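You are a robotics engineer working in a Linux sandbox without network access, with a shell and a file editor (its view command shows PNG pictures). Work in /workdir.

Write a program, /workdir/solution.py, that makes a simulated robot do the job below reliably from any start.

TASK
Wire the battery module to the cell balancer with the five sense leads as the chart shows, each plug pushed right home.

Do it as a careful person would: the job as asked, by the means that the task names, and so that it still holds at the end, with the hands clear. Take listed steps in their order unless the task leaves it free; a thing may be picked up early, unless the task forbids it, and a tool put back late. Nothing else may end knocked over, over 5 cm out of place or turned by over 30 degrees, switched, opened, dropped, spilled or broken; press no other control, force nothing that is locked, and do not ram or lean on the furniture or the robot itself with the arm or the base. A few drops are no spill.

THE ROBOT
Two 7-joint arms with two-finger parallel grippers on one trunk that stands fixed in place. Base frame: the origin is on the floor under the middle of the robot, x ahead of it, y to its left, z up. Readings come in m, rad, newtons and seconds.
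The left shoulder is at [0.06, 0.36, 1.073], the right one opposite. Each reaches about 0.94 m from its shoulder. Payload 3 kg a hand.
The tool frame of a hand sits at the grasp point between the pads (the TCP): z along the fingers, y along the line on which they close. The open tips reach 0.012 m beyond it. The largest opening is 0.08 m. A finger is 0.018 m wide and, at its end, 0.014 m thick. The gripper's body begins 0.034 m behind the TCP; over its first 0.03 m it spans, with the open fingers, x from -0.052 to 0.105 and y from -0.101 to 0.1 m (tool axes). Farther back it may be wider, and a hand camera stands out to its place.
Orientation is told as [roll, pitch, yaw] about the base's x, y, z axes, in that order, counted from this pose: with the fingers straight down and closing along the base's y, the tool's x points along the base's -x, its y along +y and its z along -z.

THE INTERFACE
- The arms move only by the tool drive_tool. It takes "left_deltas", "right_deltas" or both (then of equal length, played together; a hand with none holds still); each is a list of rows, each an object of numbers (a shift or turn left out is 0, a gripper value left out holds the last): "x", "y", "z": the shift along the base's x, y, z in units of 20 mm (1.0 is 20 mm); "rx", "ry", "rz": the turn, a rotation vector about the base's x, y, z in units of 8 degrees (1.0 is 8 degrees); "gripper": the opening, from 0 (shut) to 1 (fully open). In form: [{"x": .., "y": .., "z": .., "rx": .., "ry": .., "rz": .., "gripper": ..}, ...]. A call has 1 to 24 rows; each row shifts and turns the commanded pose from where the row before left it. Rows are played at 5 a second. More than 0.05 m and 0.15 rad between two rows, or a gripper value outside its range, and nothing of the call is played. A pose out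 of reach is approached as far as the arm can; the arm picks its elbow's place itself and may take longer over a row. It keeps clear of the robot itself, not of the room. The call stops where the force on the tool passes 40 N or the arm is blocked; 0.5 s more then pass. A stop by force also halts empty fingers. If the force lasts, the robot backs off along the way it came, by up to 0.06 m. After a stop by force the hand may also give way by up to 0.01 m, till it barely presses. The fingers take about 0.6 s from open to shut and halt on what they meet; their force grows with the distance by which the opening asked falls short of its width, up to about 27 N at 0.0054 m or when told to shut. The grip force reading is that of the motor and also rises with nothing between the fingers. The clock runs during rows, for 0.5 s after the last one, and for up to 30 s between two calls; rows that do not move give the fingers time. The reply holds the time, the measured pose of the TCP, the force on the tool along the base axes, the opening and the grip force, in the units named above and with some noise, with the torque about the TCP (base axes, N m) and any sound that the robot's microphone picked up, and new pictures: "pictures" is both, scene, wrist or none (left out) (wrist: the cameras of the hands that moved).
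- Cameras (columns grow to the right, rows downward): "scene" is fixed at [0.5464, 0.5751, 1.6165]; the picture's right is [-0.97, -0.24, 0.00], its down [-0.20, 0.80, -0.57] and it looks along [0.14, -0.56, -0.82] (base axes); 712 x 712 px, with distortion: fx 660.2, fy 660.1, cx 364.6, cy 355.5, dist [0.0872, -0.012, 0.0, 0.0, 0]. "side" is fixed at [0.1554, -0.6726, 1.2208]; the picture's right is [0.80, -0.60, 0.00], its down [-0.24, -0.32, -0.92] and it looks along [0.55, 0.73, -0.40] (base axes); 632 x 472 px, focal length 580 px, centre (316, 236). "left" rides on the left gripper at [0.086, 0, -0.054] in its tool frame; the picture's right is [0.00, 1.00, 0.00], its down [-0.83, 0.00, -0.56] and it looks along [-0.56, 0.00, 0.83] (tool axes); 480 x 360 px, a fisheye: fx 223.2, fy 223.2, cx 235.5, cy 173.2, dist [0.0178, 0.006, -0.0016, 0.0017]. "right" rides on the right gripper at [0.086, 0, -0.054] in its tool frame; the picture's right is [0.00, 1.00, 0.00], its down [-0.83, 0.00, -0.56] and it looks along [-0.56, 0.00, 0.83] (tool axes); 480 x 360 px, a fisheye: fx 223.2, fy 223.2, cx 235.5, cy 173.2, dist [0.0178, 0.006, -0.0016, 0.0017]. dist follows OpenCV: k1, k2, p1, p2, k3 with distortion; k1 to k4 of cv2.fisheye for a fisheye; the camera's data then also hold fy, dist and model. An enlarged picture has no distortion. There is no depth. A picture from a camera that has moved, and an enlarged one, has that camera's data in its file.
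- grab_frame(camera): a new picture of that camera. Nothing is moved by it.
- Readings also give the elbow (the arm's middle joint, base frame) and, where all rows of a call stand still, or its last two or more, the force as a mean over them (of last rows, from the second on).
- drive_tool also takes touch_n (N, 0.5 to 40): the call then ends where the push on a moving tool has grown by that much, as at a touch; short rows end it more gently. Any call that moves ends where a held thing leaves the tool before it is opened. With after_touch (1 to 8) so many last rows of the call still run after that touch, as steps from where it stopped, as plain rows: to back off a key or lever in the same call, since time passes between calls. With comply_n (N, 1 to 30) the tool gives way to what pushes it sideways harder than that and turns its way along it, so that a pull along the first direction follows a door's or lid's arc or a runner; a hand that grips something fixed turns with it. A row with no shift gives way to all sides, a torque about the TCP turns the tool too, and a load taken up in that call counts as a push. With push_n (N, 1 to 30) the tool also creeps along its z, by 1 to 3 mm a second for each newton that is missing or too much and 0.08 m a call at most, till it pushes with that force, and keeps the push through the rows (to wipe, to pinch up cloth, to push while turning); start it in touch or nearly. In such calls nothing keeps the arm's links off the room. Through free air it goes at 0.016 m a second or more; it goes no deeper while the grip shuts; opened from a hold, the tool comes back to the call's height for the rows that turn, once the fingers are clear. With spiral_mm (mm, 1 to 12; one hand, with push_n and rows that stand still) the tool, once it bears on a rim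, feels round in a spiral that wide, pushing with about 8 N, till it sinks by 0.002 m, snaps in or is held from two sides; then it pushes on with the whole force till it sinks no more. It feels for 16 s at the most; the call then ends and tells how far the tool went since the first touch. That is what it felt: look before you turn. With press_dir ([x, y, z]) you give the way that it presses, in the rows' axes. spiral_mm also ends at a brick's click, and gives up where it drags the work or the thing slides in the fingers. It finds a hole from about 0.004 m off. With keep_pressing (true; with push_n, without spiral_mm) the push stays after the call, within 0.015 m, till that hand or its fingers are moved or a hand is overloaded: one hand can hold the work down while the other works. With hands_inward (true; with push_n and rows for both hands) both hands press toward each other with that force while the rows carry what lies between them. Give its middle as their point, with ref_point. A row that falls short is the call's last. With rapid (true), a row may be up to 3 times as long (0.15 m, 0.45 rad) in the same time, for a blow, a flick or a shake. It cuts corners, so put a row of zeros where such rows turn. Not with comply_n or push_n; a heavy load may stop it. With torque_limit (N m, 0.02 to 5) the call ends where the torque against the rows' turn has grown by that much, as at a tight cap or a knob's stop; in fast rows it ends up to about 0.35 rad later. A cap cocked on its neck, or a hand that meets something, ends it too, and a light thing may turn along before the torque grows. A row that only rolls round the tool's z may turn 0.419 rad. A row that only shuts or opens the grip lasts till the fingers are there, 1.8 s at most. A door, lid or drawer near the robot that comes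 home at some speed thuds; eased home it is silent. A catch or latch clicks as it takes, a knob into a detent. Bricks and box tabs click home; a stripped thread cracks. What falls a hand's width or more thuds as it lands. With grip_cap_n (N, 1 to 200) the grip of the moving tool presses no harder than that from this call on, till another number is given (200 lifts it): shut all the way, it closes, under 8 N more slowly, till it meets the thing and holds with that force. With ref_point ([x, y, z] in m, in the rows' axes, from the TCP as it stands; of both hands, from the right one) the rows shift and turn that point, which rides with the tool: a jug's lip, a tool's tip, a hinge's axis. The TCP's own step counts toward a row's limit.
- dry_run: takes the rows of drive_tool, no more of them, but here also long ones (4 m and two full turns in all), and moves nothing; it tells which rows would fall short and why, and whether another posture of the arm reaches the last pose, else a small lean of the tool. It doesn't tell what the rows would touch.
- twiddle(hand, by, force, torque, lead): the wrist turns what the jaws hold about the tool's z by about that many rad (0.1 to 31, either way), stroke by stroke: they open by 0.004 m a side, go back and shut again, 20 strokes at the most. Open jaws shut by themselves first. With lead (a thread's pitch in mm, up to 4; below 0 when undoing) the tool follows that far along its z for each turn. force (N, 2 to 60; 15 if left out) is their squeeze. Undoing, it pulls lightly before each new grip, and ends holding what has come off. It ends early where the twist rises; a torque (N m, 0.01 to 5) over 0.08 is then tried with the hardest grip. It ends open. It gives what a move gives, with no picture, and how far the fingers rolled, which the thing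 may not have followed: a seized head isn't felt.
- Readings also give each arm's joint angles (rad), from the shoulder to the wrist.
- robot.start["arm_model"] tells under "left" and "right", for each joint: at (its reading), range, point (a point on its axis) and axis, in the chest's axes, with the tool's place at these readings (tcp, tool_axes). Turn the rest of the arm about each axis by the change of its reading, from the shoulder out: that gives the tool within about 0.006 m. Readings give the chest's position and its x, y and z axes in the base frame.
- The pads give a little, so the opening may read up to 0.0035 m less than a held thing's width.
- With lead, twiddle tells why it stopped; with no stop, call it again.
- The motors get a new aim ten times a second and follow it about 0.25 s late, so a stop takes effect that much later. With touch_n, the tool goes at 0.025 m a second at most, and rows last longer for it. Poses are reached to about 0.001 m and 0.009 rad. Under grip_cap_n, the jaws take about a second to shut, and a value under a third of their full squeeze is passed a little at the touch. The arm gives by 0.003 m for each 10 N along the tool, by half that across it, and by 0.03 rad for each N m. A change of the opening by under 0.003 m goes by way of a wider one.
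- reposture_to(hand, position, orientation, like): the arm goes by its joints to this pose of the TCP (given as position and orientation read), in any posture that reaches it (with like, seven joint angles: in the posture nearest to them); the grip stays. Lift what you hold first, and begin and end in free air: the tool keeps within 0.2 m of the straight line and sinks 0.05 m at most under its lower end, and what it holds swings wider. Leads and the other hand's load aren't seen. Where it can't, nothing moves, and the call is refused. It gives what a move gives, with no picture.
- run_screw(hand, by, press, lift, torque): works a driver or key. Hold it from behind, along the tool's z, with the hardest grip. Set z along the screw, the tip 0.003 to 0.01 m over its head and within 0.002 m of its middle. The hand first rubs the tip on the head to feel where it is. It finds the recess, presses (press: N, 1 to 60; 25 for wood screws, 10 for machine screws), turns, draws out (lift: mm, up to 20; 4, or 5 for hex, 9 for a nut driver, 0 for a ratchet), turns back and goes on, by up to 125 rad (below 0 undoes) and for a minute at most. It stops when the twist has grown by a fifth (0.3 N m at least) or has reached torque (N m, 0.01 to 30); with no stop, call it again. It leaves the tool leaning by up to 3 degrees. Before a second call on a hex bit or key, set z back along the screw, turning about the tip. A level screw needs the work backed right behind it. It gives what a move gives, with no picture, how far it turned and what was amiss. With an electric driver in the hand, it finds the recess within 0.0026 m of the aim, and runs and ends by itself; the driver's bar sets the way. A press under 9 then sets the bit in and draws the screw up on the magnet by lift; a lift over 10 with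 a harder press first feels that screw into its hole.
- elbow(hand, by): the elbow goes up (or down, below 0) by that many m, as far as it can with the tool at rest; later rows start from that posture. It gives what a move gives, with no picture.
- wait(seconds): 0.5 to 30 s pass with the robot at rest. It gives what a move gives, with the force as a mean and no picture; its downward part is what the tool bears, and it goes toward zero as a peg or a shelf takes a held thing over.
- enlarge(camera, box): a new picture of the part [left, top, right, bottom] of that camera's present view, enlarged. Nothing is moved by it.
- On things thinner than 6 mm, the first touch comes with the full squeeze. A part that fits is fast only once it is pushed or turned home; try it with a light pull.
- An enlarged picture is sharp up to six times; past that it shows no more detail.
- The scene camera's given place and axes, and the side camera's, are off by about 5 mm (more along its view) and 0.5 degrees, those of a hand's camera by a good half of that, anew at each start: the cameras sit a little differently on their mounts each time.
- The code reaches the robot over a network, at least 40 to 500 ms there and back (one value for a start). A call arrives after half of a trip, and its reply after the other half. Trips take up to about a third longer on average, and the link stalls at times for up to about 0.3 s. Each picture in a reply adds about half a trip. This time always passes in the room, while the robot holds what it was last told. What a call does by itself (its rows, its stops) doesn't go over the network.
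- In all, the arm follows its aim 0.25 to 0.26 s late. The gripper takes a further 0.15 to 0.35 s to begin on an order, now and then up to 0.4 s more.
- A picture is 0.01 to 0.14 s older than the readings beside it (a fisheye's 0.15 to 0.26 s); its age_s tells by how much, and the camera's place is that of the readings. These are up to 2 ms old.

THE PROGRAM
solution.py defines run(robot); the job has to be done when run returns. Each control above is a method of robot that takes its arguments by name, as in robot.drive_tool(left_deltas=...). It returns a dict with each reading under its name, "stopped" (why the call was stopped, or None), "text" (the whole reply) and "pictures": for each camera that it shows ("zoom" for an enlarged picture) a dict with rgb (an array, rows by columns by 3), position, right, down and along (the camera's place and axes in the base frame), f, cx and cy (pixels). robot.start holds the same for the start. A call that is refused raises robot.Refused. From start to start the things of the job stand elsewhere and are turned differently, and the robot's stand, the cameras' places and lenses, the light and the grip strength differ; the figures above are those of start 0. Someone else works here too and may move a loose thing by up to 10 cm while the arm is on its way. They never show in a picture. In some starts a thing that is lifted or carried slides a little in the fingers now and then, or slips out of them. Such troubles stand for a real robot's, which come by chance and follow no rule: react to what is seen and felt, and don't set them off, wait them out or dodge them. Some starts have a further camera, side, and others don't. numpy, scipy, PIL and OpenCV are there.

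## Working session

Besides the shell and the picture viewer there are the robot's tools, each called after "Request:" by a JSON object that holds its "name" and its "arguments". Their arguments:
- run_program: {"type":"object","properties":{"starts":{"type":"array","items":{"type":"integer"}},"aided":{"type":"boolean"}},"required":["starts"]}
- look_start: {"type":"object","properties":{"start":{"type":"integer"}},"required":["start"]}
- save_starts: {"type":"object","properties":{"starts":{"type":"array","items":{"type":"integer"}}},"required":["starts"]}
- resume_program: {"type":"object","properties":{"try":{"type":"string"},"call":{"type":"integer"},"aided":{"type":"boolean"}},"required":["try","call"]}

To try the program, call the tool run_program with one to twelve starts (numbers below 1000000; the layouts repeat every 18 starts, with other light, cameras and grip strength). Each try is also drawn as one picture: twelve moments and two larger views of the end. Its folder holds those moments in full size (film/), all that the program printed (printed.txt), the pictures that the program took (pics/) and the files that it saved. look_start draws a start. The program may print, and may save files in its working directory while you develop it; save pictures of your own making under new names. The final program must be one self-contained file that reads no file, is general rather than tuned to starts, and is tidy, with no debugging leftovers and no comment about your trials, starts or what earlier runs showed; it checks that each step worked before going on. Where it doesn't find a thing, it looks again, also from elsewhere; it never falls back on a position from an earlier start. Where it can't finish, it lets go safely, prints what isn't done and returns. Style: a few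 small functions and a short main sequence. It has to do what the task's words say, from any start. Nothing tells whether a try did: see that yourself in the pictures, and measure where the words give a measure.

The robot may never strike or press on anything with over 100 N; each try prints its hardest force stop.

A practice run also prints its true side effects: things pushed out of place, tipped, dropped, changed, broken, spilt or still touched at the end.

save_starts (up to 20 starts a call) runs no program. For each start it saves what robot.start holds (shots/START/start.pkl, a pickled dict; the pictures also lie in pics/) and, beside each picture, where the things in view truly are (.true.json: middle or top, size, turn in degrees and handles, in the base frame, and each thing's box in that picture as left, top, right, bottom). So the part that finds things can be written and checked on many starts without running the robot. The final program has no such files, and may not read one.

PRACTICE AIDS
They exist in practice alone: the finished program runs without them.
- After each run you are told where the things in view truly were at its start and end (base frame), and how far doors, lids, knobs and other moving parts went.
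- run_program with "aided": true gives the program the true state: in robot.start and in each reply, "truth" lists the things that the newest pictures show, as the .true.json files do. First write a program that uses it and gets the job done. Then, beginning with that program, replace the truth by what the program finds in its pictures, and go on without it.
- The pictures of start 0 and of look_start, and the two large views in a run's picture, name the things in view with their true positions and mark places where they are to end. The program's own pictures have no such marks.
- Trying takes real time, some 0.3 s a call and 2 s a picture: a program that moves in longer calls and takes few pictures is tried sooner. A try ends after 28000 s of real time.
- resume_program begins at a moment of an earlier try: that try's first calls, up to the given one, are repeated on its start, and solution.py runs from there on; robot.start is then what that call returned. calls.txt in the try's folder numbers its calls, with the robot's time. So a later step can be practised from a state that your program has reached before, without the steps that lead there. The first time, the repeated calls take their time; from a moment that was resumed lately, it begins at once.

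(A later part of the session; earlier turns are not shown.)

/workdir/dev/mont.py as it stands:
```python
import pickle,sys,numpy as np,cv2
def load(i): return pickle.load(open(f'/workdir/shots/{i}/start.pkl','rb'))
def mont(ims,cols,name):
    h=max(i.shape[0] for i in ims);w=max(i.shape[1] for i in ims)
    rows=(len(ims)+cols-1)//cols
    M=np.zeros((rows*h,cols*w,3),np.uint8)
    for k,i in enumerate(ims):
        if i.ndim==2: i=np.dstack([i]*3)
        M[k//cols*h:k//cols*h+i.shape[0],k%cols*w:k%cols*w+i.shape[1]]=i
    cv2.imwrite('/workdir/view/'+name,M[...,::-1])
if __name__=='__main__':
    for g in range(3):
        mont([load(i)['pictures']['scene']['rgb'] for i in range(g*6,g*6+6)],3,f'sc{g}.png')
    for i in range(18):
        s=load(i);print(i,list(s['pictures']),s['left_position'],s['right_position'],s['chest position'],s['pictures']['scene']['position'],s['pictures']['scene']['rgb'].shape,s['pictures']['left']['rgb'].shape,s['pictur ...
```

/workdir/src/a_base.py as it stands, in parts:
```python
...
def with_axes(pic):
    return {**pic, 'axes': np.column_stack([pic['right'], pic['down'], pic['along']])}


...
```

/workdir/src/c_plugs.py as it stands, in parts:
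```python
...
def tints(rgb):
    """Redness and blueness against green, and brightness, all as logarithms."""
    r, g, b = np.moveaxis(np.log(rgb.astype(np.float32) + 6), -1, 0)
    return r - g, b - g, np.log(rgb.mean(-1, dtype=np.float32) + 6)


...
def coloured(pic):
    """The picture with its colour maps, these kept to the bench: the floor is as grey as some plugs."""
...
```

```bash
cd /workdir && cat src/c_plugs.py; cat src/b_sockets.py
```

```text
# ---------------------------------------------------------------- colours and the chart

def ramp(value, low, high):
    return np.clip((value - low) / (high - low), 0, 1).astype(np.float32)


def tints(rgb):
    """Redness and blueness against green, and brightness, all as logarithms."""
    r, g, b = np.moveaxis(np.log(rgb.astype(np.float32) + 6), -1, 0)
    return r - g, b - g, np.log(rgb.mean(-1, dtype=np.float32) + 6)


def colour_maps(pic):
    """For each lead colour, how much (0 to 1) each pixel has it, judged against the mat around it."""
    red, blue, light = tints(cv2.GaussianBlur(pic['rgb'], (0, 0), 0.6))
    mat = np.log(MAT[[0, 2]])
    for reach in (0.25, 0.12, 0.08):
        on_mat = (np.hypot(red - mat[0], blue - mat[1]) < reach) & (red + blue < -0.25)
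        if on_mat.any():
            mat = np.median(red[on_mat]), np.median(blue[on_mat])
    usual = np.median(light[on_mat] if on_mat.any() else light)
    weight = (on_mat & (light > usual - 0.6)).astype(np.float32)
    total, count = (cv2.blur(layer, (91, 91)) for layer in ((light - usual) * weight, weight))
    red, blue, light = red - mat[0], blue - mat[1], light - usual - total / (count + 0.02)
    plain = ramp(np.maximum(abs(red - blue), red - 0.15), 0.45, 0.25)
    grey = ramp(np.minimum(red, blue + 0.03), 0.05, 0.14)
    return {'black': np.maximum(ramp(light, -0.4, -0.85), grey * ramp(light, 0.2, 0)) * plain,
            'white': grey * ramp(light, -0.45, -0.25) * plain,
            'yellow': ramp(red - blue, 0.3, 0.85) * ramp(-blue, 0.05, 0.2) * ramp(red + blue, 0.6, 0.3),
            'blue': ramp(blue - red, 0.25, 0.65),
            'red': ramp(red, 0.33, 0.72) * ramp(red + blue, 0.3, 0.6),
            'mat': ramp(np.hypot(red, blue), 0.18, 0.1)}


def coloured(pic):
    """The picture with its colour maps, these kept to the bench: the floor is as grey as some plugs."""
    maps = colour_maps(pic)
    mat, bench = ndimage.binary_opening(maps['mat'] > 0.7, iterations=3), np.zeros_like(maps['mat'])
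    if mat.any():
        cv2.fillConvexPoly(bench, cv2.convexHull(np.argwhere(mat.T)), 1)
    return {**pic, 'maps': {name: share * bench for name, share in maps.items()}, 'bench': bench}


def read_chart(pic, distance=0.5):
    """The colours of the chart's rows from the top down, or None. The yellow bar gives their shape."""
    maps, best = colour_maps(pic), (0.4, None)
    plain = 1 - np.max([maps[colour] for colour in COLOURS[2:]], 0)
    blobs, count = ndimage.label(ndimage.binary_fill_holes(maps['yellow'] > 0.5))
    for blob in range(1, count + 1):
        v, u = np.nonzero(blobs == blob)
        if not 400 < len(u) < 20000:
            continue
        light = tints(pic['rgb'])[2]
        light -= np.median(light[v, u])
        maps.update(black=ramp(light, -0.4, -0.7) * plain, white=ramp(light, 0.05, 0.2) * plain)
        rays = np.column_stack([(u - pic['cx']) / pic['f'], (v - pic['cy']) / pic['f'], u * 0 + 1]) @ pic['axes'].T
        bar = pic['position'] + rays * distance / rays[:, :1]
        midline = abs(bar[:, 2] - np.polyval(np.polyfit(bar[:, 1], bar[:, 2], 1), bar[:, 1])) < 0.002
        for pitch in np.arange(0.02, 0.06, 0.001):
            rows = bar + np.arange(4, -5, -1)[:, None, None] * pitch * UP
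            on_paper = ramp(np.median(sample(pic, light, rows[:, midline] - pitch / 2 * UP), 1), 0.05, 0.2)
            lettered = sample(pic, light, rows).std(1) > 0.08
            share = np.array([sample(pic, maps[colour], rows).mean(1) * on_paper * lettered for colour in COLOURS]).T
            for five in (share[first:first + 5] for first in range(5)):
                if len(set(five.argmax(1))) == 5 and five.max(1).min() > best[0]:
                    best = (five.max(1).min(), [COLOURS[i] for i in five.argmax(1)])
    return best[1]


# ---------------------------------------------------------------- plugs

@dataclass
class Plug:
    """A plug's colour, the middle of its body, the way that its pin points, how much lies over it
    and how badly its outline fits the pictures."""
    colour: str
    centre: np.ndarray
    yaw: float
    rise: float = 0.0
    roll: float = 0.0
    cover: float = 0.0
    mismatch: float = 0.0

    def at(self, offset):
        return self.centre + np.asarray(offset) @ frame(self.yaw, self.rise).T

    @property
    def parts(self):
        """The cores of its body and of the sleeve behind it, without their rounded skin."""
        c, s, _ = heading(self.roll)
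        return self.at(CUBE * (BODY - 2 * ROUND) @ [[1, 0, 0], [0, c, s], [0, -s, c]]), self.at(SLEEVE)


def in_sight(pic, points, solids):
    """Which points the camera sees against the bench, past the fingers or between them, clear of the solids."""
    right, down, along = np.moveaxis((points - pic['position']) @ pic['axes'], -1, 0)
    seen = (sample(pic, pic['bench'], points) > 0.99) & ((down < 0.25 * along) | (abs(right) < 0.03 * along))
    for solid in solids:
        seen &= ~solid.hides(pic['position'], points)
    return seen


class Window:
    """What a picture shows of a plug's colour, on a plane through the plug that faces the camera."""
    GRID = np.mgrid[-45:46, -45:46].reshape(2, -1).T * 0.0008

    def __init__(self, pic, plug, solids):
        self.eye, ray = pic['position'], plug.centre - pic['position']
        self.depth = np.linalg.norm(ray)
        self.axes = frame(np.degrees(np.arctan2(ray[1], ray[0])), np.degrees(np.arcsin(ray[2] / self.depth)))
        self.blur = max(0.0007, 1.2 * self.depth / pic['f'])
        behind = self.eye + 1.5 * (ray + self.GRID @ self.axes[:, 1:].T)
        shares = {colour: sample(pic, pic['maps'][colour], behind) for colour in COLOURS}
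        self.shown, self.seen = shares.pop(plug.colour), in_sight(pic, behind, solids)
        self.foreign = (np.max(list(shares.values()), 0) - self.shown).clip(0)
        self.weight = self.seen * (1 - np.max([shares.get(colour, 0 * self.shown) for colour in COLOURS[2:]], 0))

    def outside(self, plug, cells=slice(None)):
        """How far the cells lie outside the outlines of the plug's body and of its sleeve."""
        distances = []
        for corners in plug.parts:
            seen = (corners - self.eye) @ self.axes
            seen = seen[:, 1:] * self.depth / seen[:, :1]
            hull = seen[cv2.convexHull(seen.astype(np.float32), returnPoints=False).ravel()]
            normals = (np.roll(hull, -1, 0) - hull) @ [[0, -1], [1, 0]]
            normals /= np.linalg.norm(normals, axis=1, keepdims=True) + 1e-12
            distances.append((normals @ self.GRID[cells].T - (hull * normals).sum(1)[:, None]).max(0))
        return np.array(distances) - ROUND

    def misses(self, plug, cells, swell):
        drawn = 0.5 - 0.5 * np.tanh((self.outside(plug, cells).min(0) - swell) / self.blur)
        return (drawn - self.shown[cells]) * self.weight[cells]


def fit_plug(pics, plug, spread, solids):
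    """The plug moved, within a spread (along, across, up, yaw, rise, roll), till its outline fits."""
    def moved(v):
        v = v[:6] * spread
        return Plug(plug.colour, plug.at(v[:3]), wrap(plug.yaw + v[3]), plug.rise + v[4], plug.roll + v[5])

    def misses(v):
        return np.concatenate([w.misses(moved(v), cells, v[6] * 0.0002) for w, cells in zip(windows, near)] + [v])

    windows, v = [Window(pic, plug, solids) for pic in pics], np.zeros(7)
    for band in (0.008, 0.004):
        near = [np.flatnonzero(window.outside(moved(v))[0] < band) for window in windows]
        fit = optimize.least_squares(misses, v, method='lm', max_nfev=70)
        v = fit.x
    found, counted = moved(v), sum(np.sum(w.weight[cells] ** 2) for w, cells in zip(windows, near))
    found.cover = min(np.average(w.foreign, weights=(w.outside(found).min(0) < -0.0005) + 1e-9) for w in windows)
    found.mismatch = np.sqrt((np.sum(fit.fun[:-7] ** 2) + 5) / (counted + 5))
    return found


def best_fit(pics, guesses, spread, solids, worst=0.3):
    """The best of the fits from several guesses, or None if none is good."""
    found = min((fit_plug(pics, guess, spread, solids) for guess in guesses), key=lambda plug: plug.mismatch)
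    return found if found.mismatch < worst else None


def pin_down(pics, plug, top, solids):
    """The plug's whole pose from close pictures taken from two sides, or None if it is not there."""
    grid = np.mgrid[-0.04:0.04:0.002, -0.04:0.04:0.002, 0.007:0.05:0.003].reshape(3, 40, -1).T + [*plug.centre[:2], top]
    score = -8 * np.linalg.norm(grid - plug.centre, axis=-1)
    for pic in pics:
        width = 0.005 * pic['f'] / np.linalg.norm(plug.centre - pic['position'])
        score += sample(pic, cv2.GaussianBlur(pic['maps'][plug.colour], (0, 0), width), grid)
    thickest = grid[np.unravel_index(score.argmax(), score.shape)]
    guesses = [plug] + [Plug(plug.colour, thickest, plug.yaw, 0, roll) for roll in (0, 60, -60)]
    return best_fit(pics, guesses, [0.008, 0.008, 0.004, 15, 6, 20], solids)


def held_plug(pic, usual):
    """The plug in the fingers, from where the mat shows above its nose and below its rear."""
    mat, steps = colour_maps(pic)['mat'], np.arange(-0.008, 0.016, 0.0002)

    def edge(x, y, way):
        line = usual.at([[x, y, way * (BODY[1 if usual.roll else 2] / 2 + step)] for step in steps])
        return steps[np.argmax(np.r_[sample(pic, mat, line)[:-1], 1] > 0.5)]

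    nose, rear = edge(0.0145, 0, 1), -min(edge(-0.0145, y, -1) for y in (-0.004, 0.004))
    if max(abs(nose), abs(rear)) > 0.012:
        return usual
    return replace(usual, centre=usual.at([0, 0, (nose + rear) / 2]), rise=usual.rise + np.degrees((nose - rear) / 0.024))


def tail(pic, image, plug):
    """How plainly a sleeve and a lead leave the plug's rear (0 to 2)."""
    sleeve = plug.at(np.outer(np.linspace(-0.019, -0.026, 8), [1, 0, 0]))
    fan = sleeve[-1] + np.array([np.outer(np.linspace(0.004, 0.024, 12), -heading(plug.yaw + turn) - 0.1 * UP)
                                 for turn in range(-48, 49, 6)])
    return sample(pic, image, sleeve).mean() + sample(pic, image, fan).mean(1).max()


def patches_like_plugs(footprint, step):
    """Cells of a view from above where a body-sized patch stands alone, each with its direction."""
    cells, scores = np.mgrid[-10:11, -10:11] * step, []
    for yaw in range(0, 180, 15):
        along, across = abs(np.tensordot(frame(yaw)[:2, :2].T, cells, 1))
        body, sides = (along < 0.013) & (across < 0.0045), (along < 0.013) & (abs(across - 0.012) < 0.002)
        scores.append(cv2.filter2D(footprint, -1, body / body.sum() - 1.2 * sides / sides.sum()))
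    score, best = np.max(scores, 0), np.argmax(scores, 0)
    peaks = np.argwhere((score > 0.45) & (score == ndimage.maximum_filter(score, 13))).tolist()
    return [(i, j, 15 * best[i, j]) for i, j in sorted(peaks, key=lambda peak: -score[tuple(peak)])[:4]]


def find_plugs(pic, middle, size, solids, colours=COLOURS, step=0.002):
    """The plugs that lie on a patch of the bench."""
    xs, ys = (np.arange(-half, half, step) for half in np.divide(size, 2))
    grid = middle + np.stack(np.meshgrid(xs, ys, [0.0], indexing='ij'), -1)[:, :, 0]
    maps, found = pic['maps'], []
    seen = in_sight(pic, grid + 0.007 * UP, solids)
    for colour in colours:
        image = maps[colour]
        footprint = np.minimum(*(sample(pic, image, grid + z * UP) for z in (0.002, 0.013))) * seen
        for i, j, yaw in patches_like_plugs(footprint, step):
            plug = Plug(colour, grid[i, j] + BODY[2] / 2 * UP, yaw)
            for _ in range(2):
                ways = [Plug(colour, plug.centre, plug.yaw + turn) for turn in (0, 180)]
                tails = [tail(pic, image, way) for way in ways]
                plug = fit_plug([pic], ways[np.argmax(tails)], [0.005, 0.005, 0.0003, 15, 1, 3], solids)
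            if (plug.mismatch < 0.27 and min(tails) < min(1.4, max(tails) - 0.3)
                    and all(solid.distance(plug.centre) > 0.007 for solid in solids)):
                found.append(plug)
    plugs = []
    for plug in sorted(found, key=lambda plug: plug.mismatch):
        if all(np.linalg.norm(other.centre - plug.centre) > 0.011 for other in plugs):
            plugs.append(plug)
    return plugs
# ---------------------------------------------------------------- sockets

@dataclass
class Panel:
    """A row of five sockets; number 0 is the leftmost. Its yaw points into the panel."""
    centre: np.ndarray
    yaw: float

    def socket(self, number):
        return self.centre + (2 - number) * PITCH * heading(self.yaw + 90)

    @property
    def sockets(self):
        return np.array([self.socket(number) for number in range(5)])


def ring_image(pic, device):
    """Brightness, signed so that the rings stand out: dark on the module, light on the balancer."""
    return (-1 if device == 'module' else 1) * np.log(pic['rgb'].astype(np.float32).mean(2) + 10)


def find_panel(pic, device, height=0.79, step=0.002):
    """The rough place of a row of five rings ahead of the camera, or None."""
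    xs = pic['position'][0] + np.arange(0.12, 0.48, step)
    ys = pic['position'][1] + np.arange(-0.35, 0.35, step)
    grid = np.stack(np.meshgrid(xs, ys, [height], indexing='ij'), -1)[:, :, 0]
    image = ring_image(pic, device)
    spokes = [np.array([0, np.cos(a), np.sin(a)]) * RING for a in np.arange(8) * np.pi / 4]
    contrast = [sample(pic, image, grid + 0.6 * s) - sample(pic, image, grid + 1.5 * s) for s in spokes]
    contrast = np.sort(contrast, 0)[:4].mean(0)
    best = (0.2, None)
    for yaw in range(-16, 17, 2):
        five = np.array([ndimage.shift(contrast, heading(yaw + 90)[:2] * k * PITCH / step, order=1)
                         for k in range(-2, 3)])
        score = (five.min(0) + five.mean(0)) / 2
        i, j = np.unravel_index(score.argmax(), score.shape)
        if score[i, j] > best[0]:
            best = (score[i, j], Panel(grid[i, j], yaw))
    return best[1]


def ring_pixels(pic, device, panel, step=0.00012):
    """The pixels of the five rings' middles, each sought near where the panel puts it."""
    span, inner = np.arange(-170, 171) * step, np.arange(-92, 93) * step
    radius = np.hypot(*np.meshgrid(inner, inner)) - RING
    template = (-radius * np.exp(-(radius / 0.0008) ** 2 / 2)).astype(np.float32)
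    across, image, found = heading(panel.yaw + 90), ring_image(pic, device), []
    for socket in panel.sockets:
        grid = socket + span[:, None, None] * UP + span[None, :, None] * across
        match = cv2.matchTemplate(sample(pic, image, grid), template, cv2.TM_CCOEFF)
        found.append(grid[92:-92, 92:-92][np.unravel_index(match.argmax(), match.shape)])
    return project(pic, np.array(found))


def fit_panel(pics, device, panel):
    """The panel and the camera's mounting error that explain all views, and what is left over (pixels).

    The arm is allowed a slight error of its own in each view.
    """
    def cameras(v):
        return [remounted(pic, v[4:10] + own) for pic, own in zip(pics, v[10:].reshape(-1, 6))]

    def misses(v):
        return np.ravel([project(pic, Panel(v[:3], v[3]).sockets) - uv for pic, uv in zip(cameras(v), seen)])

    spread = np.r_[0.002, 0.002, 0.003, [0.004] * 3, np.tile(np.repeat([0.0003, 0.0008], 3), len(pics))]
    v = np.r_[panel.centre, panel.yaw, 0 * spread]
    for _ in range(2):
        seen = [ring_pixels(pic, device, Panel(v[:3], v[3])) for pic in cameras(v)]
        v = optimize.least_squares(lambda v: np.r_[np.arcsinh(misses(v) / 0.1), v[4:] / spread], v,
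                                   x_scale=np.r_[[0.001] * 3, 1, spread]).x
    return Panel(v[:3], v[3]), v[4:10], np.median(abs(misses(v)))
```

```bash
cd /workdir && for r in runs/017_start*; do echo $r; grep -h "gaps\|PRESSED" $r/log.txt | cut -c1-150; done
```

```text
runs/017_start100
# gaps {'m0': -0.5, 'm1': 0.1, 'm2': 0.2, 'm3': -0.0, 'm4': 0.0}
# gaps {'b0': 14.5, 'b1': 14.5, 'b2': 0.2, 'b3': -0.2, 'b4': -0.1}
# PRESSED ('balancer', 0) True
# PRESSED ('balancer', 1) False
# gaps {'m0': -0.5, 'm1': 3.3, 'm2': 0.3, 'm3': -0.0, 'm4': 0.1}
# gaps {'b0': 15.0, 'b1': 0.2, 'b2': 0.2, 'b3': -0.1, 'b4': -0.0}
# PRESSED ('balancer', 0) True
# PRESSED ('module', 1) True
# gaps {'m0': -0.4, 'm1': 0.2, 'm2': 0.2, 'm3': -0.0, 'm4': 0.0}
# gaps {'b0': 14.7, 'b1': 0.2, 'b2': 0.1, 'b3': -0.1, 'b4': -0.0}
runs/017_start101
# gaps {'m0': -0.6, 'm1': 0.2, 'm2': 0.2, 'm3': -0.0, 'm4': 0.2}
# gaps {'b0': 0.1, 'b1': 0.0, 'b2': 0.2, 'b3': -0.0, 'b4': -0.1}
runs/017_start103
# gaps {'m0': -1.0, 'm1': 0.2, 'm2': -0.0, 'm3': 0.1, 'm4': 0.1}
# gaps {'b0': 13.9, 'b1': 0.1, 'b2': 0.2, 'b3': -0.0, 'b4': -0.1}
# PRESSED ('balancer', 0) True
# gaps {'m0': -0.8, 'm1': 0.1, 'm2': -0.0, 'm3': 0.0, 'm4': 0.0}
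# gaps {'b0': 14.1, 'b1': 0.4, 'b2': 0.2, 'b3': -0.1, 'b4': -0.1}
# PRESSED ('balancer', 0) True
# gaps {'m0': -0.8, 'm1': 0.2, 'm2': 0.0, 'm3': -0.0, 'm4': 0.0}
# gaps {'b0': 14.0, 'b1': 0.2, 'b2': 0.2, 'b3': -0.1, 'b4': -0.1}
runs/017_start105
# gaps {'m0': -0.7, 'm1': -0.0, 'm2': 0.0, 'm3': 0.9, 'm4': 0.2}
# gaps {'b0': 15.0, 'b1': 0.3, 'b2': 0.5, 'b3': -0.2, 'b4': -0.1}
# PRESSED ('balancer', 0) True
# PRESSED ('module', 3) True
# gaps {'m0': -0.6, 'm1': 0.2, 'm2': 0.2, 'm3': -0.0, 'm4': 0.2}
# gaps {'b0': 14.8, 'b1': 0.2, 'b2': 0.4, 'b3': -0.1, 'b4': -0.1}
# PRESSED ('balancer', 0) True
# gaps {'m0': -0.4, 'm1': 0.1, 'm2': 0.1, 'm3': -0.0, 'm4': 0.2}
# gaps {'b0': 15.0, 'b1': 0.3, 'b2': 0.6, 'b3': -0.1, 'b4': -0.1}
runs/017_start110
# gaps {'m0': -0.4, 'm1': 0.4, 'm2': 0.0, 'm3': -0.0, 'm4': 0.2}
runs/017_start112
# gaps {'m0': -0.8, 'm1': 0.4, 'm2': 0.1, 'm3': -0.0, 'm4': 0.1}
# gaps {'b0': 14.6, 'b1': 0.1, 'b2': -0.0, 'b3': 0.0, 'b4': -0.3}
# PRESSED ('balancer', 0) True
# gaps {'m0': -0.6, 'm1': 0.5, 'm2': 0.3, 'm3': 0.1, 'm4': -0.0}
# gaps {'b0': 14.4, 'b1': -0.0, 'b2': 0.1, 'b3': 0.0, 'b4': -0.3}
# PRESSED ('balancer', 0) True
# gaps {'m0': -0.7, 'm1': 0.5, 'm2': 0.2, 'm3': 0.0, 'm4': -0.0}
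# gaps {'b0': 14.5, 'b1': 0.1, 'b2': 0.1, 'b3': -0.0, 'b4': -0.2}
runs/017_start90
# gaps {'m0': -0.6, 'm1': 0.2, 'm2': 0.1, 'm3': -0.0, 'm4': 0.1}
# gaps {'b0': 14.9, 'b1': 0.1, 'b2': 0.3, 'b3': -0.0, 'b4': -0.0}
# PRESSED ('balancer', 0) True
# gaps {'m0': -0.5, 'm1': -0.0, 'm2': 0.1, 'm3': 0.0, 'm4': 0.2}
# gaps {'b0': 15.0, 'b1': 0.2, 'b2': 0.3, 'b3': -0.0, 'b4': -0.1}
# PRESSED ('balancer', 0) True
# gaps {'m0': -0.4, 'm1': 0.2, 'm2': 0.1, 'm3': -0.0, 'm4': 0.2}
# gaps {'b0': 14.9, 'b1': 0.2, 'b2': 0.3, 'b3': -0.1, 'b4': -0.1}
runs/017_start91
# gaps {'m0': -1.1, 'm1': 0.1, 'm2': -0.0, 'm3': 0.3, 'm4': 0.4}
# gaps {'b0': 14.1, 'b1': 0.2, 'b2': 14.1, 'b3': -0.0, 'b4': -0.5}
# PRESSED ('balancer', 0) True
# PRESSED ('balancer', 2) False
# gaps {'m0': -1.0, 'm1': -0.0, 'm2': 0.1, 'm3': 0.4, 'm4': 0.3}
runs/017_start93
# gaps {'m0': -0.8, 'm1': 0.0, 'm2': 0.1, 'm3': -0.0, 'm4': 0.0}
# gaps {'b0': 15.0, 'b1': 0.2, 'b2': 0.3, 'b3': -0.1, 'b4': -0.1}
# PRESSED ('balancer', 0) True
# gaps {'m0': -0.7, 'm1': 0.2, 'm2': 0.2, 'm3': -0.0, 'm4': 0.1}
# gaps {'b0': 14.7, 'b1': 0.2, 'b2': 0.3, 'b3': -0.0, 'b4': -0.1}
# PRESSED ('balancer', 0) True
# gaps {'m0': -0.6, 'm1': 0.2, 'm2': 0.2, 'm3': -0.0, 'm4': 0.1}
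# gaps {'b0': 14.6, 'b1': 0.1, 'b2': 0.2, 'b3': -0.0, 'b4': -0.1}
runs/017_start95
# gaps {'m0': -0.1, 'm1': -0.1, 'm2': 0.3, 'm3': 0.3, 'm4': 0.4}
# gaps {'b0': 13.5, 'b1': 0.4, 'b2': -0.0, 'b3': 0.0, 'b4': -0.1}
# PRESSED ('balancer', 0) True
# gaps {'m0': -0.2, 'm1': -0.0, 'm2': 0.1, 'm3': 0.1, 'm4': 0.2}
# gaps {'b0': 13.8, 'b1': 0.2, 'b2': -0.0, 'b3': 0.0, 'b4': -0.2}
# PRESSED ('balancer', 0) True
# gaps {'m0': -0.0, 'm1': -0.1, 'm2': 0.1, 'm3': 0.2, 'm4': 0.3}
# gaps {'b0': 13.8, 'b1': 0.2, 'b2': -0.0, 'b3': 0.0, 'b4': -0.1}
runs/017_start97
# gaps {'m0': -0.3, 'm1': -0.0, 'm2': 0.2, 'm3': 0.1, 'm4': 0.3}
# gaps {'b0': 15.0, 'b1': -0.0, 'b2': 0.2, 'b3': 0.4, 'b4': -0.1}
# PRESSED ('balancer', 0) True
# gaps {'m0': -0.4, 'm1': -0.0, 'm2': 0.2, 'm3': 0.1, 'm4': 0.2}
# gaps {'b0': 14.1, 'b1': -0.1, 'b2': 0.1, 'b3': 0.4, 'b4': -0.0}
# PRESSED ('balancer', 0) True
# gaps {'m0': -0.3, 'm1': -0.0, 'm2': 0.1, 'm3': 0.0, 'm4': 0.2}
# gaps {'b0': 14.2, 'b1': -0.0, 'b2': 0.0, 'b3': 0.2, 'b4': -0.1}
runs/017_start99
# gaps {'m0': -0.8, 'm1': 0.1, 'm2': 0.1, 'm3': -0.0, 'm4': 0.1}
# gaps {'b0': 15.1, 'b1': 0.2, 'b2': -0.0, 'b3': 0.1, 'b4': -0.1}
# PRESSED ('balancer', 0) True
# gaps {'m0': -0.8, 'm1': 0.1, 'm2': 0.2, 'm3': 0.1, 'm4': -0.0}
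# gaps {'b0': 15.1, 'b1': 0.1, 'b2': -0.0, 'b3': 0.1, 'b4': -0.1}
# PRESSED ('balancer', 0) True
# gaps {'m0': -0.7, 'm1': 0.1, 'm2': 0.3, 'm3': 0.0, 'm4': -0.0}
# gaps {'b0': 14.9, 'b1': 0.3, 'b2': -0.0, 'b3': 0.1, 'b4': -0.1}
```

```bash
cd /workdir && tail -25 runs/017_start110/log.txt | cut -c1-260; cat dev/show.py
```

```text
278 507.7 drive r 2 [0.6023, -0.0238, 0.8219] [0.0, -17.9, -94.3] F [0.0, 0.1, 0.0] w 0.0112 q [1.3, 0.9, -0.8, 1.7, 0.5, 1.0, 2.0]
279 511.3 drive r 15 [0.6334, 0.0335, 0.8423] [0.2, 11.9, 0.0] F [0.2, 0.1, -0.1] w 0.0112 q [0.8, 0.9, -0.4, 1.4, 0.4, 1.2, 0.4]
280 enlarge right [160, 170, 319, 328]
# held seen [ 0.  -0.  -0.9] 0.5 true [(array([-1.1,  0.5, -1.4]), np.float64(-0.1))]
281 513.3 drive r 6 [0.7239, 0.0331, 0.8047] [-0.2, -17.5, 0.0] F [0.4, -0.1, -0.6] w 0.0112 q [0.9, 1.0, -0.5, 1.4, 0.4, 0.6, 0.4]
282 519.9 drive r 2 [0.7548, 0.0352, 0.8039] [-0.2, -15.8, -0.2] F [-1.8, -1.6, 0.3] w 0.0112 q [0.8, 1.1, -0.5, 1.2, 0.4, 0.7, 0.4] the right tool went since the first touch: [0.0059, 0.0003, 0.0004] heard: snap stopped in row 2 (right hand): it sank and bear
# depth [ 2.6428  1.1019  0.2844 -0.2478 -1.7088] True
283 521.4 drive r 1 [0.7548, 0.0352, 0.8039] [-0.2, -15.8, -0.2] F [-0.2, 0.7, 0.9] w 0.022 q [0.8, 1.1, -0.5, 1.2, 0.4, 0.7, 0.4]
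284 522.4 drive r 2 [0.7557, 0.0353, 0.8543] [-0.3, -15.8, -0.2] F [0.8, 0.1, -0.5] w 0.022 q [0.9, 1.0, -0.5, 1.2, 0.3, 0.8, 0.4]
285 526.0 drive l 15 [0.7449, 0.3744, 0.9653] [-0.2, 0.2, 90.0] F [0.5, 0.0, -0.2] w 0.0223 q [0.4, 0.6, -0.5, 1.6, 0.3, 1.0, 1.4]
286 enlarge left [193, 14, 258, 211]
# fit blue[757.9 336.6 790.2] y0.7 p0.1 r6 c0.00 m0.10
# fit black[757.9 456.1 790.2] y0.3 p0.0 r7 c0.00 m0.09
# fit yellow[757.7 376.4 790.2] y0.3 p0.1 r-1 c0.00 m0.10
# fit white[757.3 418.5 790.2] y0.8 p0.3 r21 c0.00 m0.19
# fit red[757.8 296.1 790.2] y0.1 p-0.1 r-1 c0.00 m0.11
# gaps {'m0': -0.4, 'm1': 0.4, 'm2': 0.0, 'm3': -0.0, 'm4': 0.2}
287 531.0 drive r 15 [0.7437, 0.0615, 0.9296] [0.0, -5.3, -60.2] F [-0.6, -0.5, -0.1] w 0.022 q [0.7, 1.3, -0.5, 0.5, 0.4, 1.5, 1.5]
# TROUBLE the right hand did not reach its place (None)
288 532.2 drive l 1 [0.7449, 0.3745, 0.9652] [-0.2, 0.2, 90.0] F [0.0, 0.4, 0.0] w 0.033 q [0.4, 0.6, -0.5, 1.6, 0.3, 1.0, 1.4]
289 533.2 drive l 2 [0.7442, 0.3736, 1.0158] [-0.2, 0.2, 90.0] F [-0.4, -0.2, 0.3] w 0.033 q [0.4, 0.5, -0.6, 1.6, 0.3, 1.1, 1.4]
290 536.1 drive l 11 [0.5479, 0.3744, 1.0158] [0.1, 0.0, -0.2] F [-0.1, 0.2, -0.7] w 0.033 q [0.4, -0.1, -0.5, 2.3, -0.1, 0.9, 0.0]
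291 537.4 drive r 1 [0.7439, 0.0613, 0.9296] [-0.1, -5.3, -60.1] F [-1.0, 0.2, -0.1] w 0.0333 q [0.7, 1.3, -0.5, 0.5, 0.4, 1.5, 1.5]
292 538.4 drive r 2 [0.7424, 0.0593, 0.9631] [0.3, -4.8, -60.1] F [0.0, 0.5, 0.6] w 0.0333 q [0.7, 1.2, -0.4, 0.5, 0.3, 1.5, 1.6]
293 540.9 drive r 8 [0.5493, 0.0588, 0.9626] [-0.1, -0.5, 0.2] F [0.4, -0.4, 0.2] w 0.0333 q [1.0, 0.4, -0.3, 1.8, 0.1, 0.9, 0.6]
import sys,pickle,glob
sys.path.insert(0,'/workdir/dev')
from mont import mont
ims=[]
for f in sys.argv[3:]:
    r=pickle.load(open(f,'rb'))[0]
    ims+= [p['rgb'] for p in r['pictures'].values()]
mont(ims,int(sys.argv[2]),sys.argv[1])
```

```bash
cd /workdir && for s in 90 93 101 103 100; do grep -B8 "gaps" runs/017_start$s/log.txt | grep "enlarge\|fit\|gaps" | head -14 | cut -c1-200; echo; done
```

```text
274 enlarge left [190, 11, 258, 212]
# fit black[758.4 254.2 790.4] y0.2 p0.1 r-68 c0.00 m0.09
# fit blue[757.9 134.9 790.4] y0.8 p0.1 r7 c0.00 m0.12
# fit yellow[757.7 174.8 790.4] y0.2 p0.1 r-1 c0.00 m0.10
# fit red[757.8  94.9 790.4] y-0.0 p-0.0 r-1 c0.00 m0.11
# fit white[757.6 215.3 790.4] y0.0 p-0.0 r2 c0.00 m0.12
# gaps {'m0': -0.6, 'm1': 0.2, 'm2': 0.1, 'm3': -0.0, 'm4': 0.1}
277 enlarge right [201, 8, 283, 221]
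# fit white[758.4 -83.7 790.5] y-0.5 p-0.0 r78 c0.00 m0.10
# fit None
# fit blue[ 758.4 -163.7  790.5] y-0.2 p-0.0 r-3 c0.00 m0.10
# fit yellow[ 758.1 -123.7  790.5] y-0.3 p0.0 r4 c0.00 m0.10
# fit red[ 758.3 -203.2  790.5] y-0.3 p0.1 r69 c0.00 m0.10
# gaps {'b0': 14.9, 'b1': 0.1, 'b2': 0.3, 'b3': -0.0, 'b4': -0.0}

246 enlarge left [188, 16, 254, 211]
# fit blue[757.6 235.5 790. ] y0.9 p0.1 r6 c0.00 m0.12
# fit black[758.  353.9 790. ] y0.3 p0.0 r10 c0.00 m0.10
# fit yellow[757.4 275.  790. ] y0.5 p0.1 r-1 c0.00 m0.10
# fit white[757.3 315.5 790. ] y0.7 p0.2 r-76 c0.00 m0.16
# fit red[757.8 195.1 790. ] y0.3 p-0.1 r-1 c0.00 m0.12
# gaps {'m0': -0.8, 'm1': 0.0, 'm2': 0.1, 'm3': -0.0, 'm4': 0.0}
248 enlarge right [208, 1, 289, 217]
# fit yellow[758.5 -27.  790.3] y0.2 p-0.1 r8 c0.00 m0.11
# fit red[ 759.1 -107.   790.3] y0.2 p-0.1 r74 c0.00 m0.11
# fit white[758.4  13.  790.3] y0.2 p-0.1 r17 c0.00 m0.11
# fit None
# fit blue[759.  -67.  790.3] y0.2 p-0.1 r1 c0.00 m0.10
# gaps {'b0': 15.0, 'b1': 0.2, 'b2': 0.3, 'b3': -0.1, 'b4': -0.1}

246 enlarge left [191, 15, 257, 211]
# fit yellow[757.5 274.8 790.4] y0.5 p0.1 r-2 c0.00 m0.10
# fit white[757.3 315.7 790.4] y0.9 p0.3 r-68 c0.00 m0.18
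# fit red[757.8 194.9 790.4] y0.3 p-0.1 r-1 c0.00 m0.12
# fit blue[757.9 234.9 790.4] y0.9 p0.1 r5 c0.00 m0.10
# fit black[758.  354.2 790.4] y0.3 p0.0 r9 c0.00 m0.09
# gaps {'m0': -0.6, 'm1': 0.2, 'm2': 0.2, 'm3': -0.0, 'm4': 0.2}
249 enlarge right [203, 6, 282, 218]
# fit black[757.2  56.3 789.5] y0.3 p0.1 r-91 c0.33 m0.41
# fit blue[757.8 -63.9 789.6] y0.2 p-0.0 r0 c0.00 m0.10
# fit yellow[757.5 -23.8 789.6] y0.2 p-0.0 r7 c0.00 m0.11
# fit red[ 758.1 -103.7  789.6] y0.2 p-0.1 r4 c0.00 m0.10
# fit white[757.5  16.3 789.6] y0.2 p-0.0 r2 c0.00 m0.11
# gaps {'b0': 0.1, 'b1': 0.0, 'b2': 0.2, 'b3': -0.0, 'b4': -0.1}

303 enlarge left [191, 10, 257, 210]
# fit yellow[758.  275.5 790.9] y0.3 p0.0 r-3 c0.00 m0.10
# fit red[758.2 195.5 790.9] y0.1 p-0.2 r1 c0.00 m0.12
# fit white[757.7 316.4 790.9] y0.9 p0.3 r10 c0.00 m0.19
# fit black[758.7 355.  790.9] y0.2 p-0.0 r9 c0.00 m0.09
# fit blue[758.  235.7 790.9] y0.6 p0.1 r-5 c0.00 m0.11
# gaps {'m0': -1.0, 'm1': 0.2, 'm2': -0.0, 'm3': 0.1, 'm4': 0.1}
306 enlarge right [202, 3, 285, 221]
# fit yellow[755.9 -23.6 790.7] y0.0 p0.0 r5 c0.00 m0.10
# fit red[ 756.7 -103.6  790.7] y0.2 p-0.0 r-68 c0.00 m0.10
# fit white[755.8  16.3 790.7] y0.0 p-0.1 r79 c0.00 m0.11
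# fit None
# fit blue[756.4 -63.8 790.7] y0.5 p-0.2 r9 c0.00 m0.09
# gaps {'b0': 13.9, 'b1': 0.1, 'b2': 0.2, 'b3': -0.0, 'b4': -0.1}

391 enlarge left [188, 15, 255, 210]
# fit red[758.4 194.9 790. ] y0.2 p-0.0 r-1 c0.00 m0.12
# fit black[758.8 354.5 790. ] y0.0 p-0.1 r7 c0.00 m0.10
# fit blue[758.4 235.1 790. ] y0.4 p0.1 r4 c0.04 m0.11
# fit yellow[758.1 275.1 790. ] y0.3 p-0.0 r-50 c0.00 m0.10
# fit white[758.2 315.3 790. ] y0.2 p0.0 r-77 c0.00 m0.11
# gaps {'m0': -0.5, 'm1': 0.1, 'm2': 0.2, 'm3': -0.0, 'm4': 0.0}
394 enlarge right [206, 2, 288, 221]
# fit None
# fit blue[758.7 -63.4 790.4] y0.0 p-0.1 r-1 c0.00 m0.10
# fit yellow[758.3 -23.4 790.4] y-0.1 p0.0 r17 c0.00 m0.11
# fit red[ 758.6 -103.6  790.4] y0.0 p-0.1 r-71 c0.00 m0.10
# fit None
# gaps {'b0': 14.5, 'b1': 14.5, 'b2': 0.2, 'b3': -0.2, 'b4': -0.1}
```

```bash
cd /workdir && python3 dev/show.py view/a.png 6 runs/017_start90/p274.pkl runs/017_start90/p277.pkl runs/017_start93/p246.pkl runs/017_start93/p248.pkl runs/017_start101/p249.pkl runs/017_start100/p394.pkl
```

```text
(no output)
```

View /workdir/view/a.png

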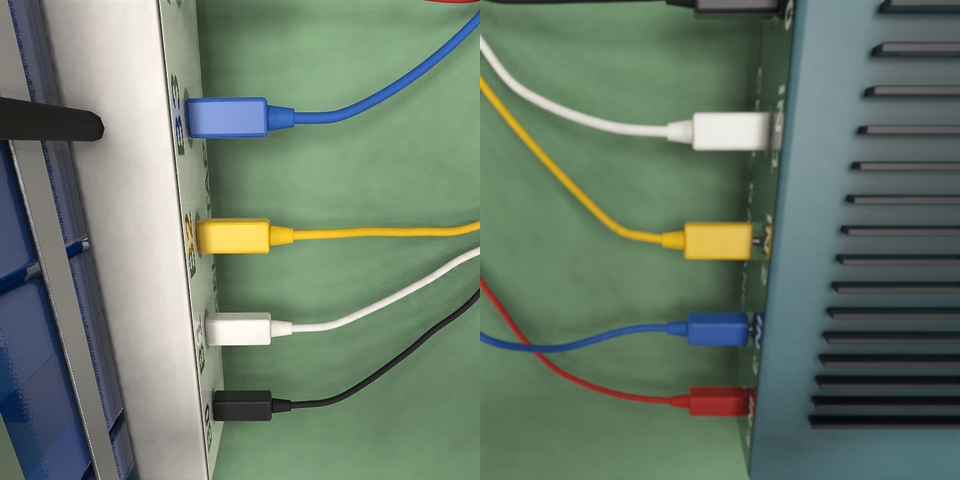

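```bash
cd /workdir && cat dev/mont.py; python3 - <<'E'
import pickle,cv2,numpy as np
ims=[]
for f in ['017_start90/p274','017_start90/p277','017_start93/p248','017_start101/p249','017_start100/p394']:
    r,l=pickle.load(open(f'runs/{f}.pkl','rb'))
    p=r['pictures']['zoom']; print(p['rgb'].shape,p['position'],p['along'],p['f'],p['cx'],p['cy'])
    im=p['rgb']; s=700/im.shape[0]
    ims.append(cv2.resize(im,None,fx=s,fy=s))
cv2.imwrite('view/a.png',np.hstack(ims)[:,:,::-1])
E
```

```text
import pickle,sys,numpy as np,cv2
def load(i): return pickle.load(open(f'/workdir/shots/{i}/start.pkl','rb'))
def mont(ims,cols,name):
    h=max(i.shape[0] for i in ims);w=max(i.shape[1] for i in ims)
    rows=(len(ims)+cols-1)//cols
    M=np.zeros((rows*h,cols*w,3),np.uint8)
    for k,i in enumerate(ims):
        if i.ndim==2: i=np.dstack([i]*3)
        M[k//cols*h:k//cols*h+i.shape[0],k%cols*w:k%cols*w+i.shape[1]]=i
    cv2.imwrite('/workdir/view/'+name,M[...,::-1])
if __name__=='__main__':
    for g in range(3):
        mont([load(i)['pictures']['scene']['rgb'] for i in range(g*6,g*6+6)],3,f'sc{g}.png')
    for i in range(18):
        s=load(i);print(i,list(s['pictures']),s['left_position'],s['right_position'],s['chest position'],s['pictures']['scene']['position'],s['pictures']['scene']['rgb'].shape,s['pictures']['left']['rgb'].shape,s['pictures']['left']['f'],s['pictures']['left'].get('model'))
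(480, 480, 3) [0.7435 0.0872 1.0183] [ 0.003   0.5648 -0.8251] 449.6 268.5 399.9
(480, 480, 3) [ 0.742  -0.0347  1.0173] [ 0.0042 -0.5646 -0.8254] 422.7 224.3 386.5
(480, 480, 3) [0.7393 0.0572 1.02  ] [ 0.0022 -0.5606 -0.828 ] 406.7 209.3 397.4
(480, 480, 3) [0.7412 0.0659 1.0188] [-0.0033 -0.5644 -0.8255] 422.3 223.0 392.8
(480, 480, 3) [0.7407 0.0652 1.0196] [-0.0012 -0.5596 -0.8287] 403.5 213.0 390.6
```

View /workdir/view/a.png

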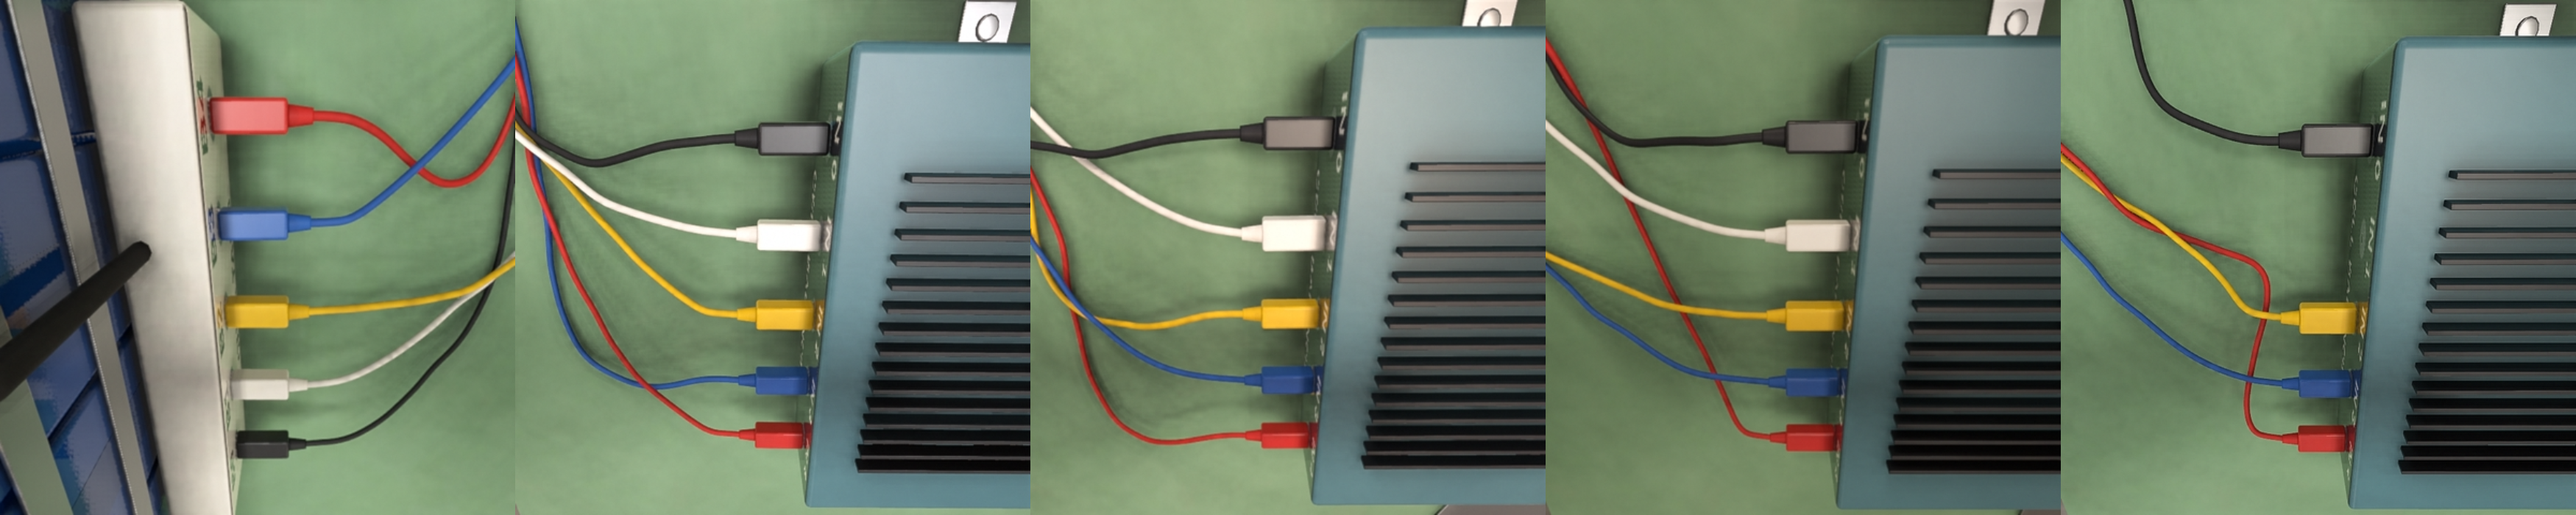

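```bash
cd /workdir && cat > /tmp/t.py <<'E'
import pickle,cv2,numpy as np,glob
exec(''.join(open(f).read() for f in sorted(glob.glob('src/*.py'))))
ims=[]
for f in ['017_start90/p277','017_start93/p248','017_start101/p249','017_start100/p394']:
    r,l=pickle.load(open(f'runs/{f}.pkl','rb'))
    p=coloured(with_axes(r['pictures']['zoom']))
    im=p['rgb']
    red,blue,light=tints(im)
    print(f, im[125,250], im[220,250], im[30,100], im[60,200])
    ims.append(np.vstack([im,np.dstack([p['maps'][c]*255 for c in ('black','white','mat')]).astype(np.uint8)]))
cv2.imwrite('view/a.png',np.hstack(ims)[:,:,::-1])
E
python3 /tmp/t.py
```

```text
017_start90/p277 [140 136 137] [255 255 254] [142 173 133] [144 173 134]
017_start93/p248 [156 143 133] [255 255 241] [151 176 132] [150 172 130]
017_start101/p249 [111 104  98] [229 213 198] [117 141 102] [119 139 101]
017_start100/p394 [134 129 123] [80 99 73] [126 155 116] [133 160 122]
```

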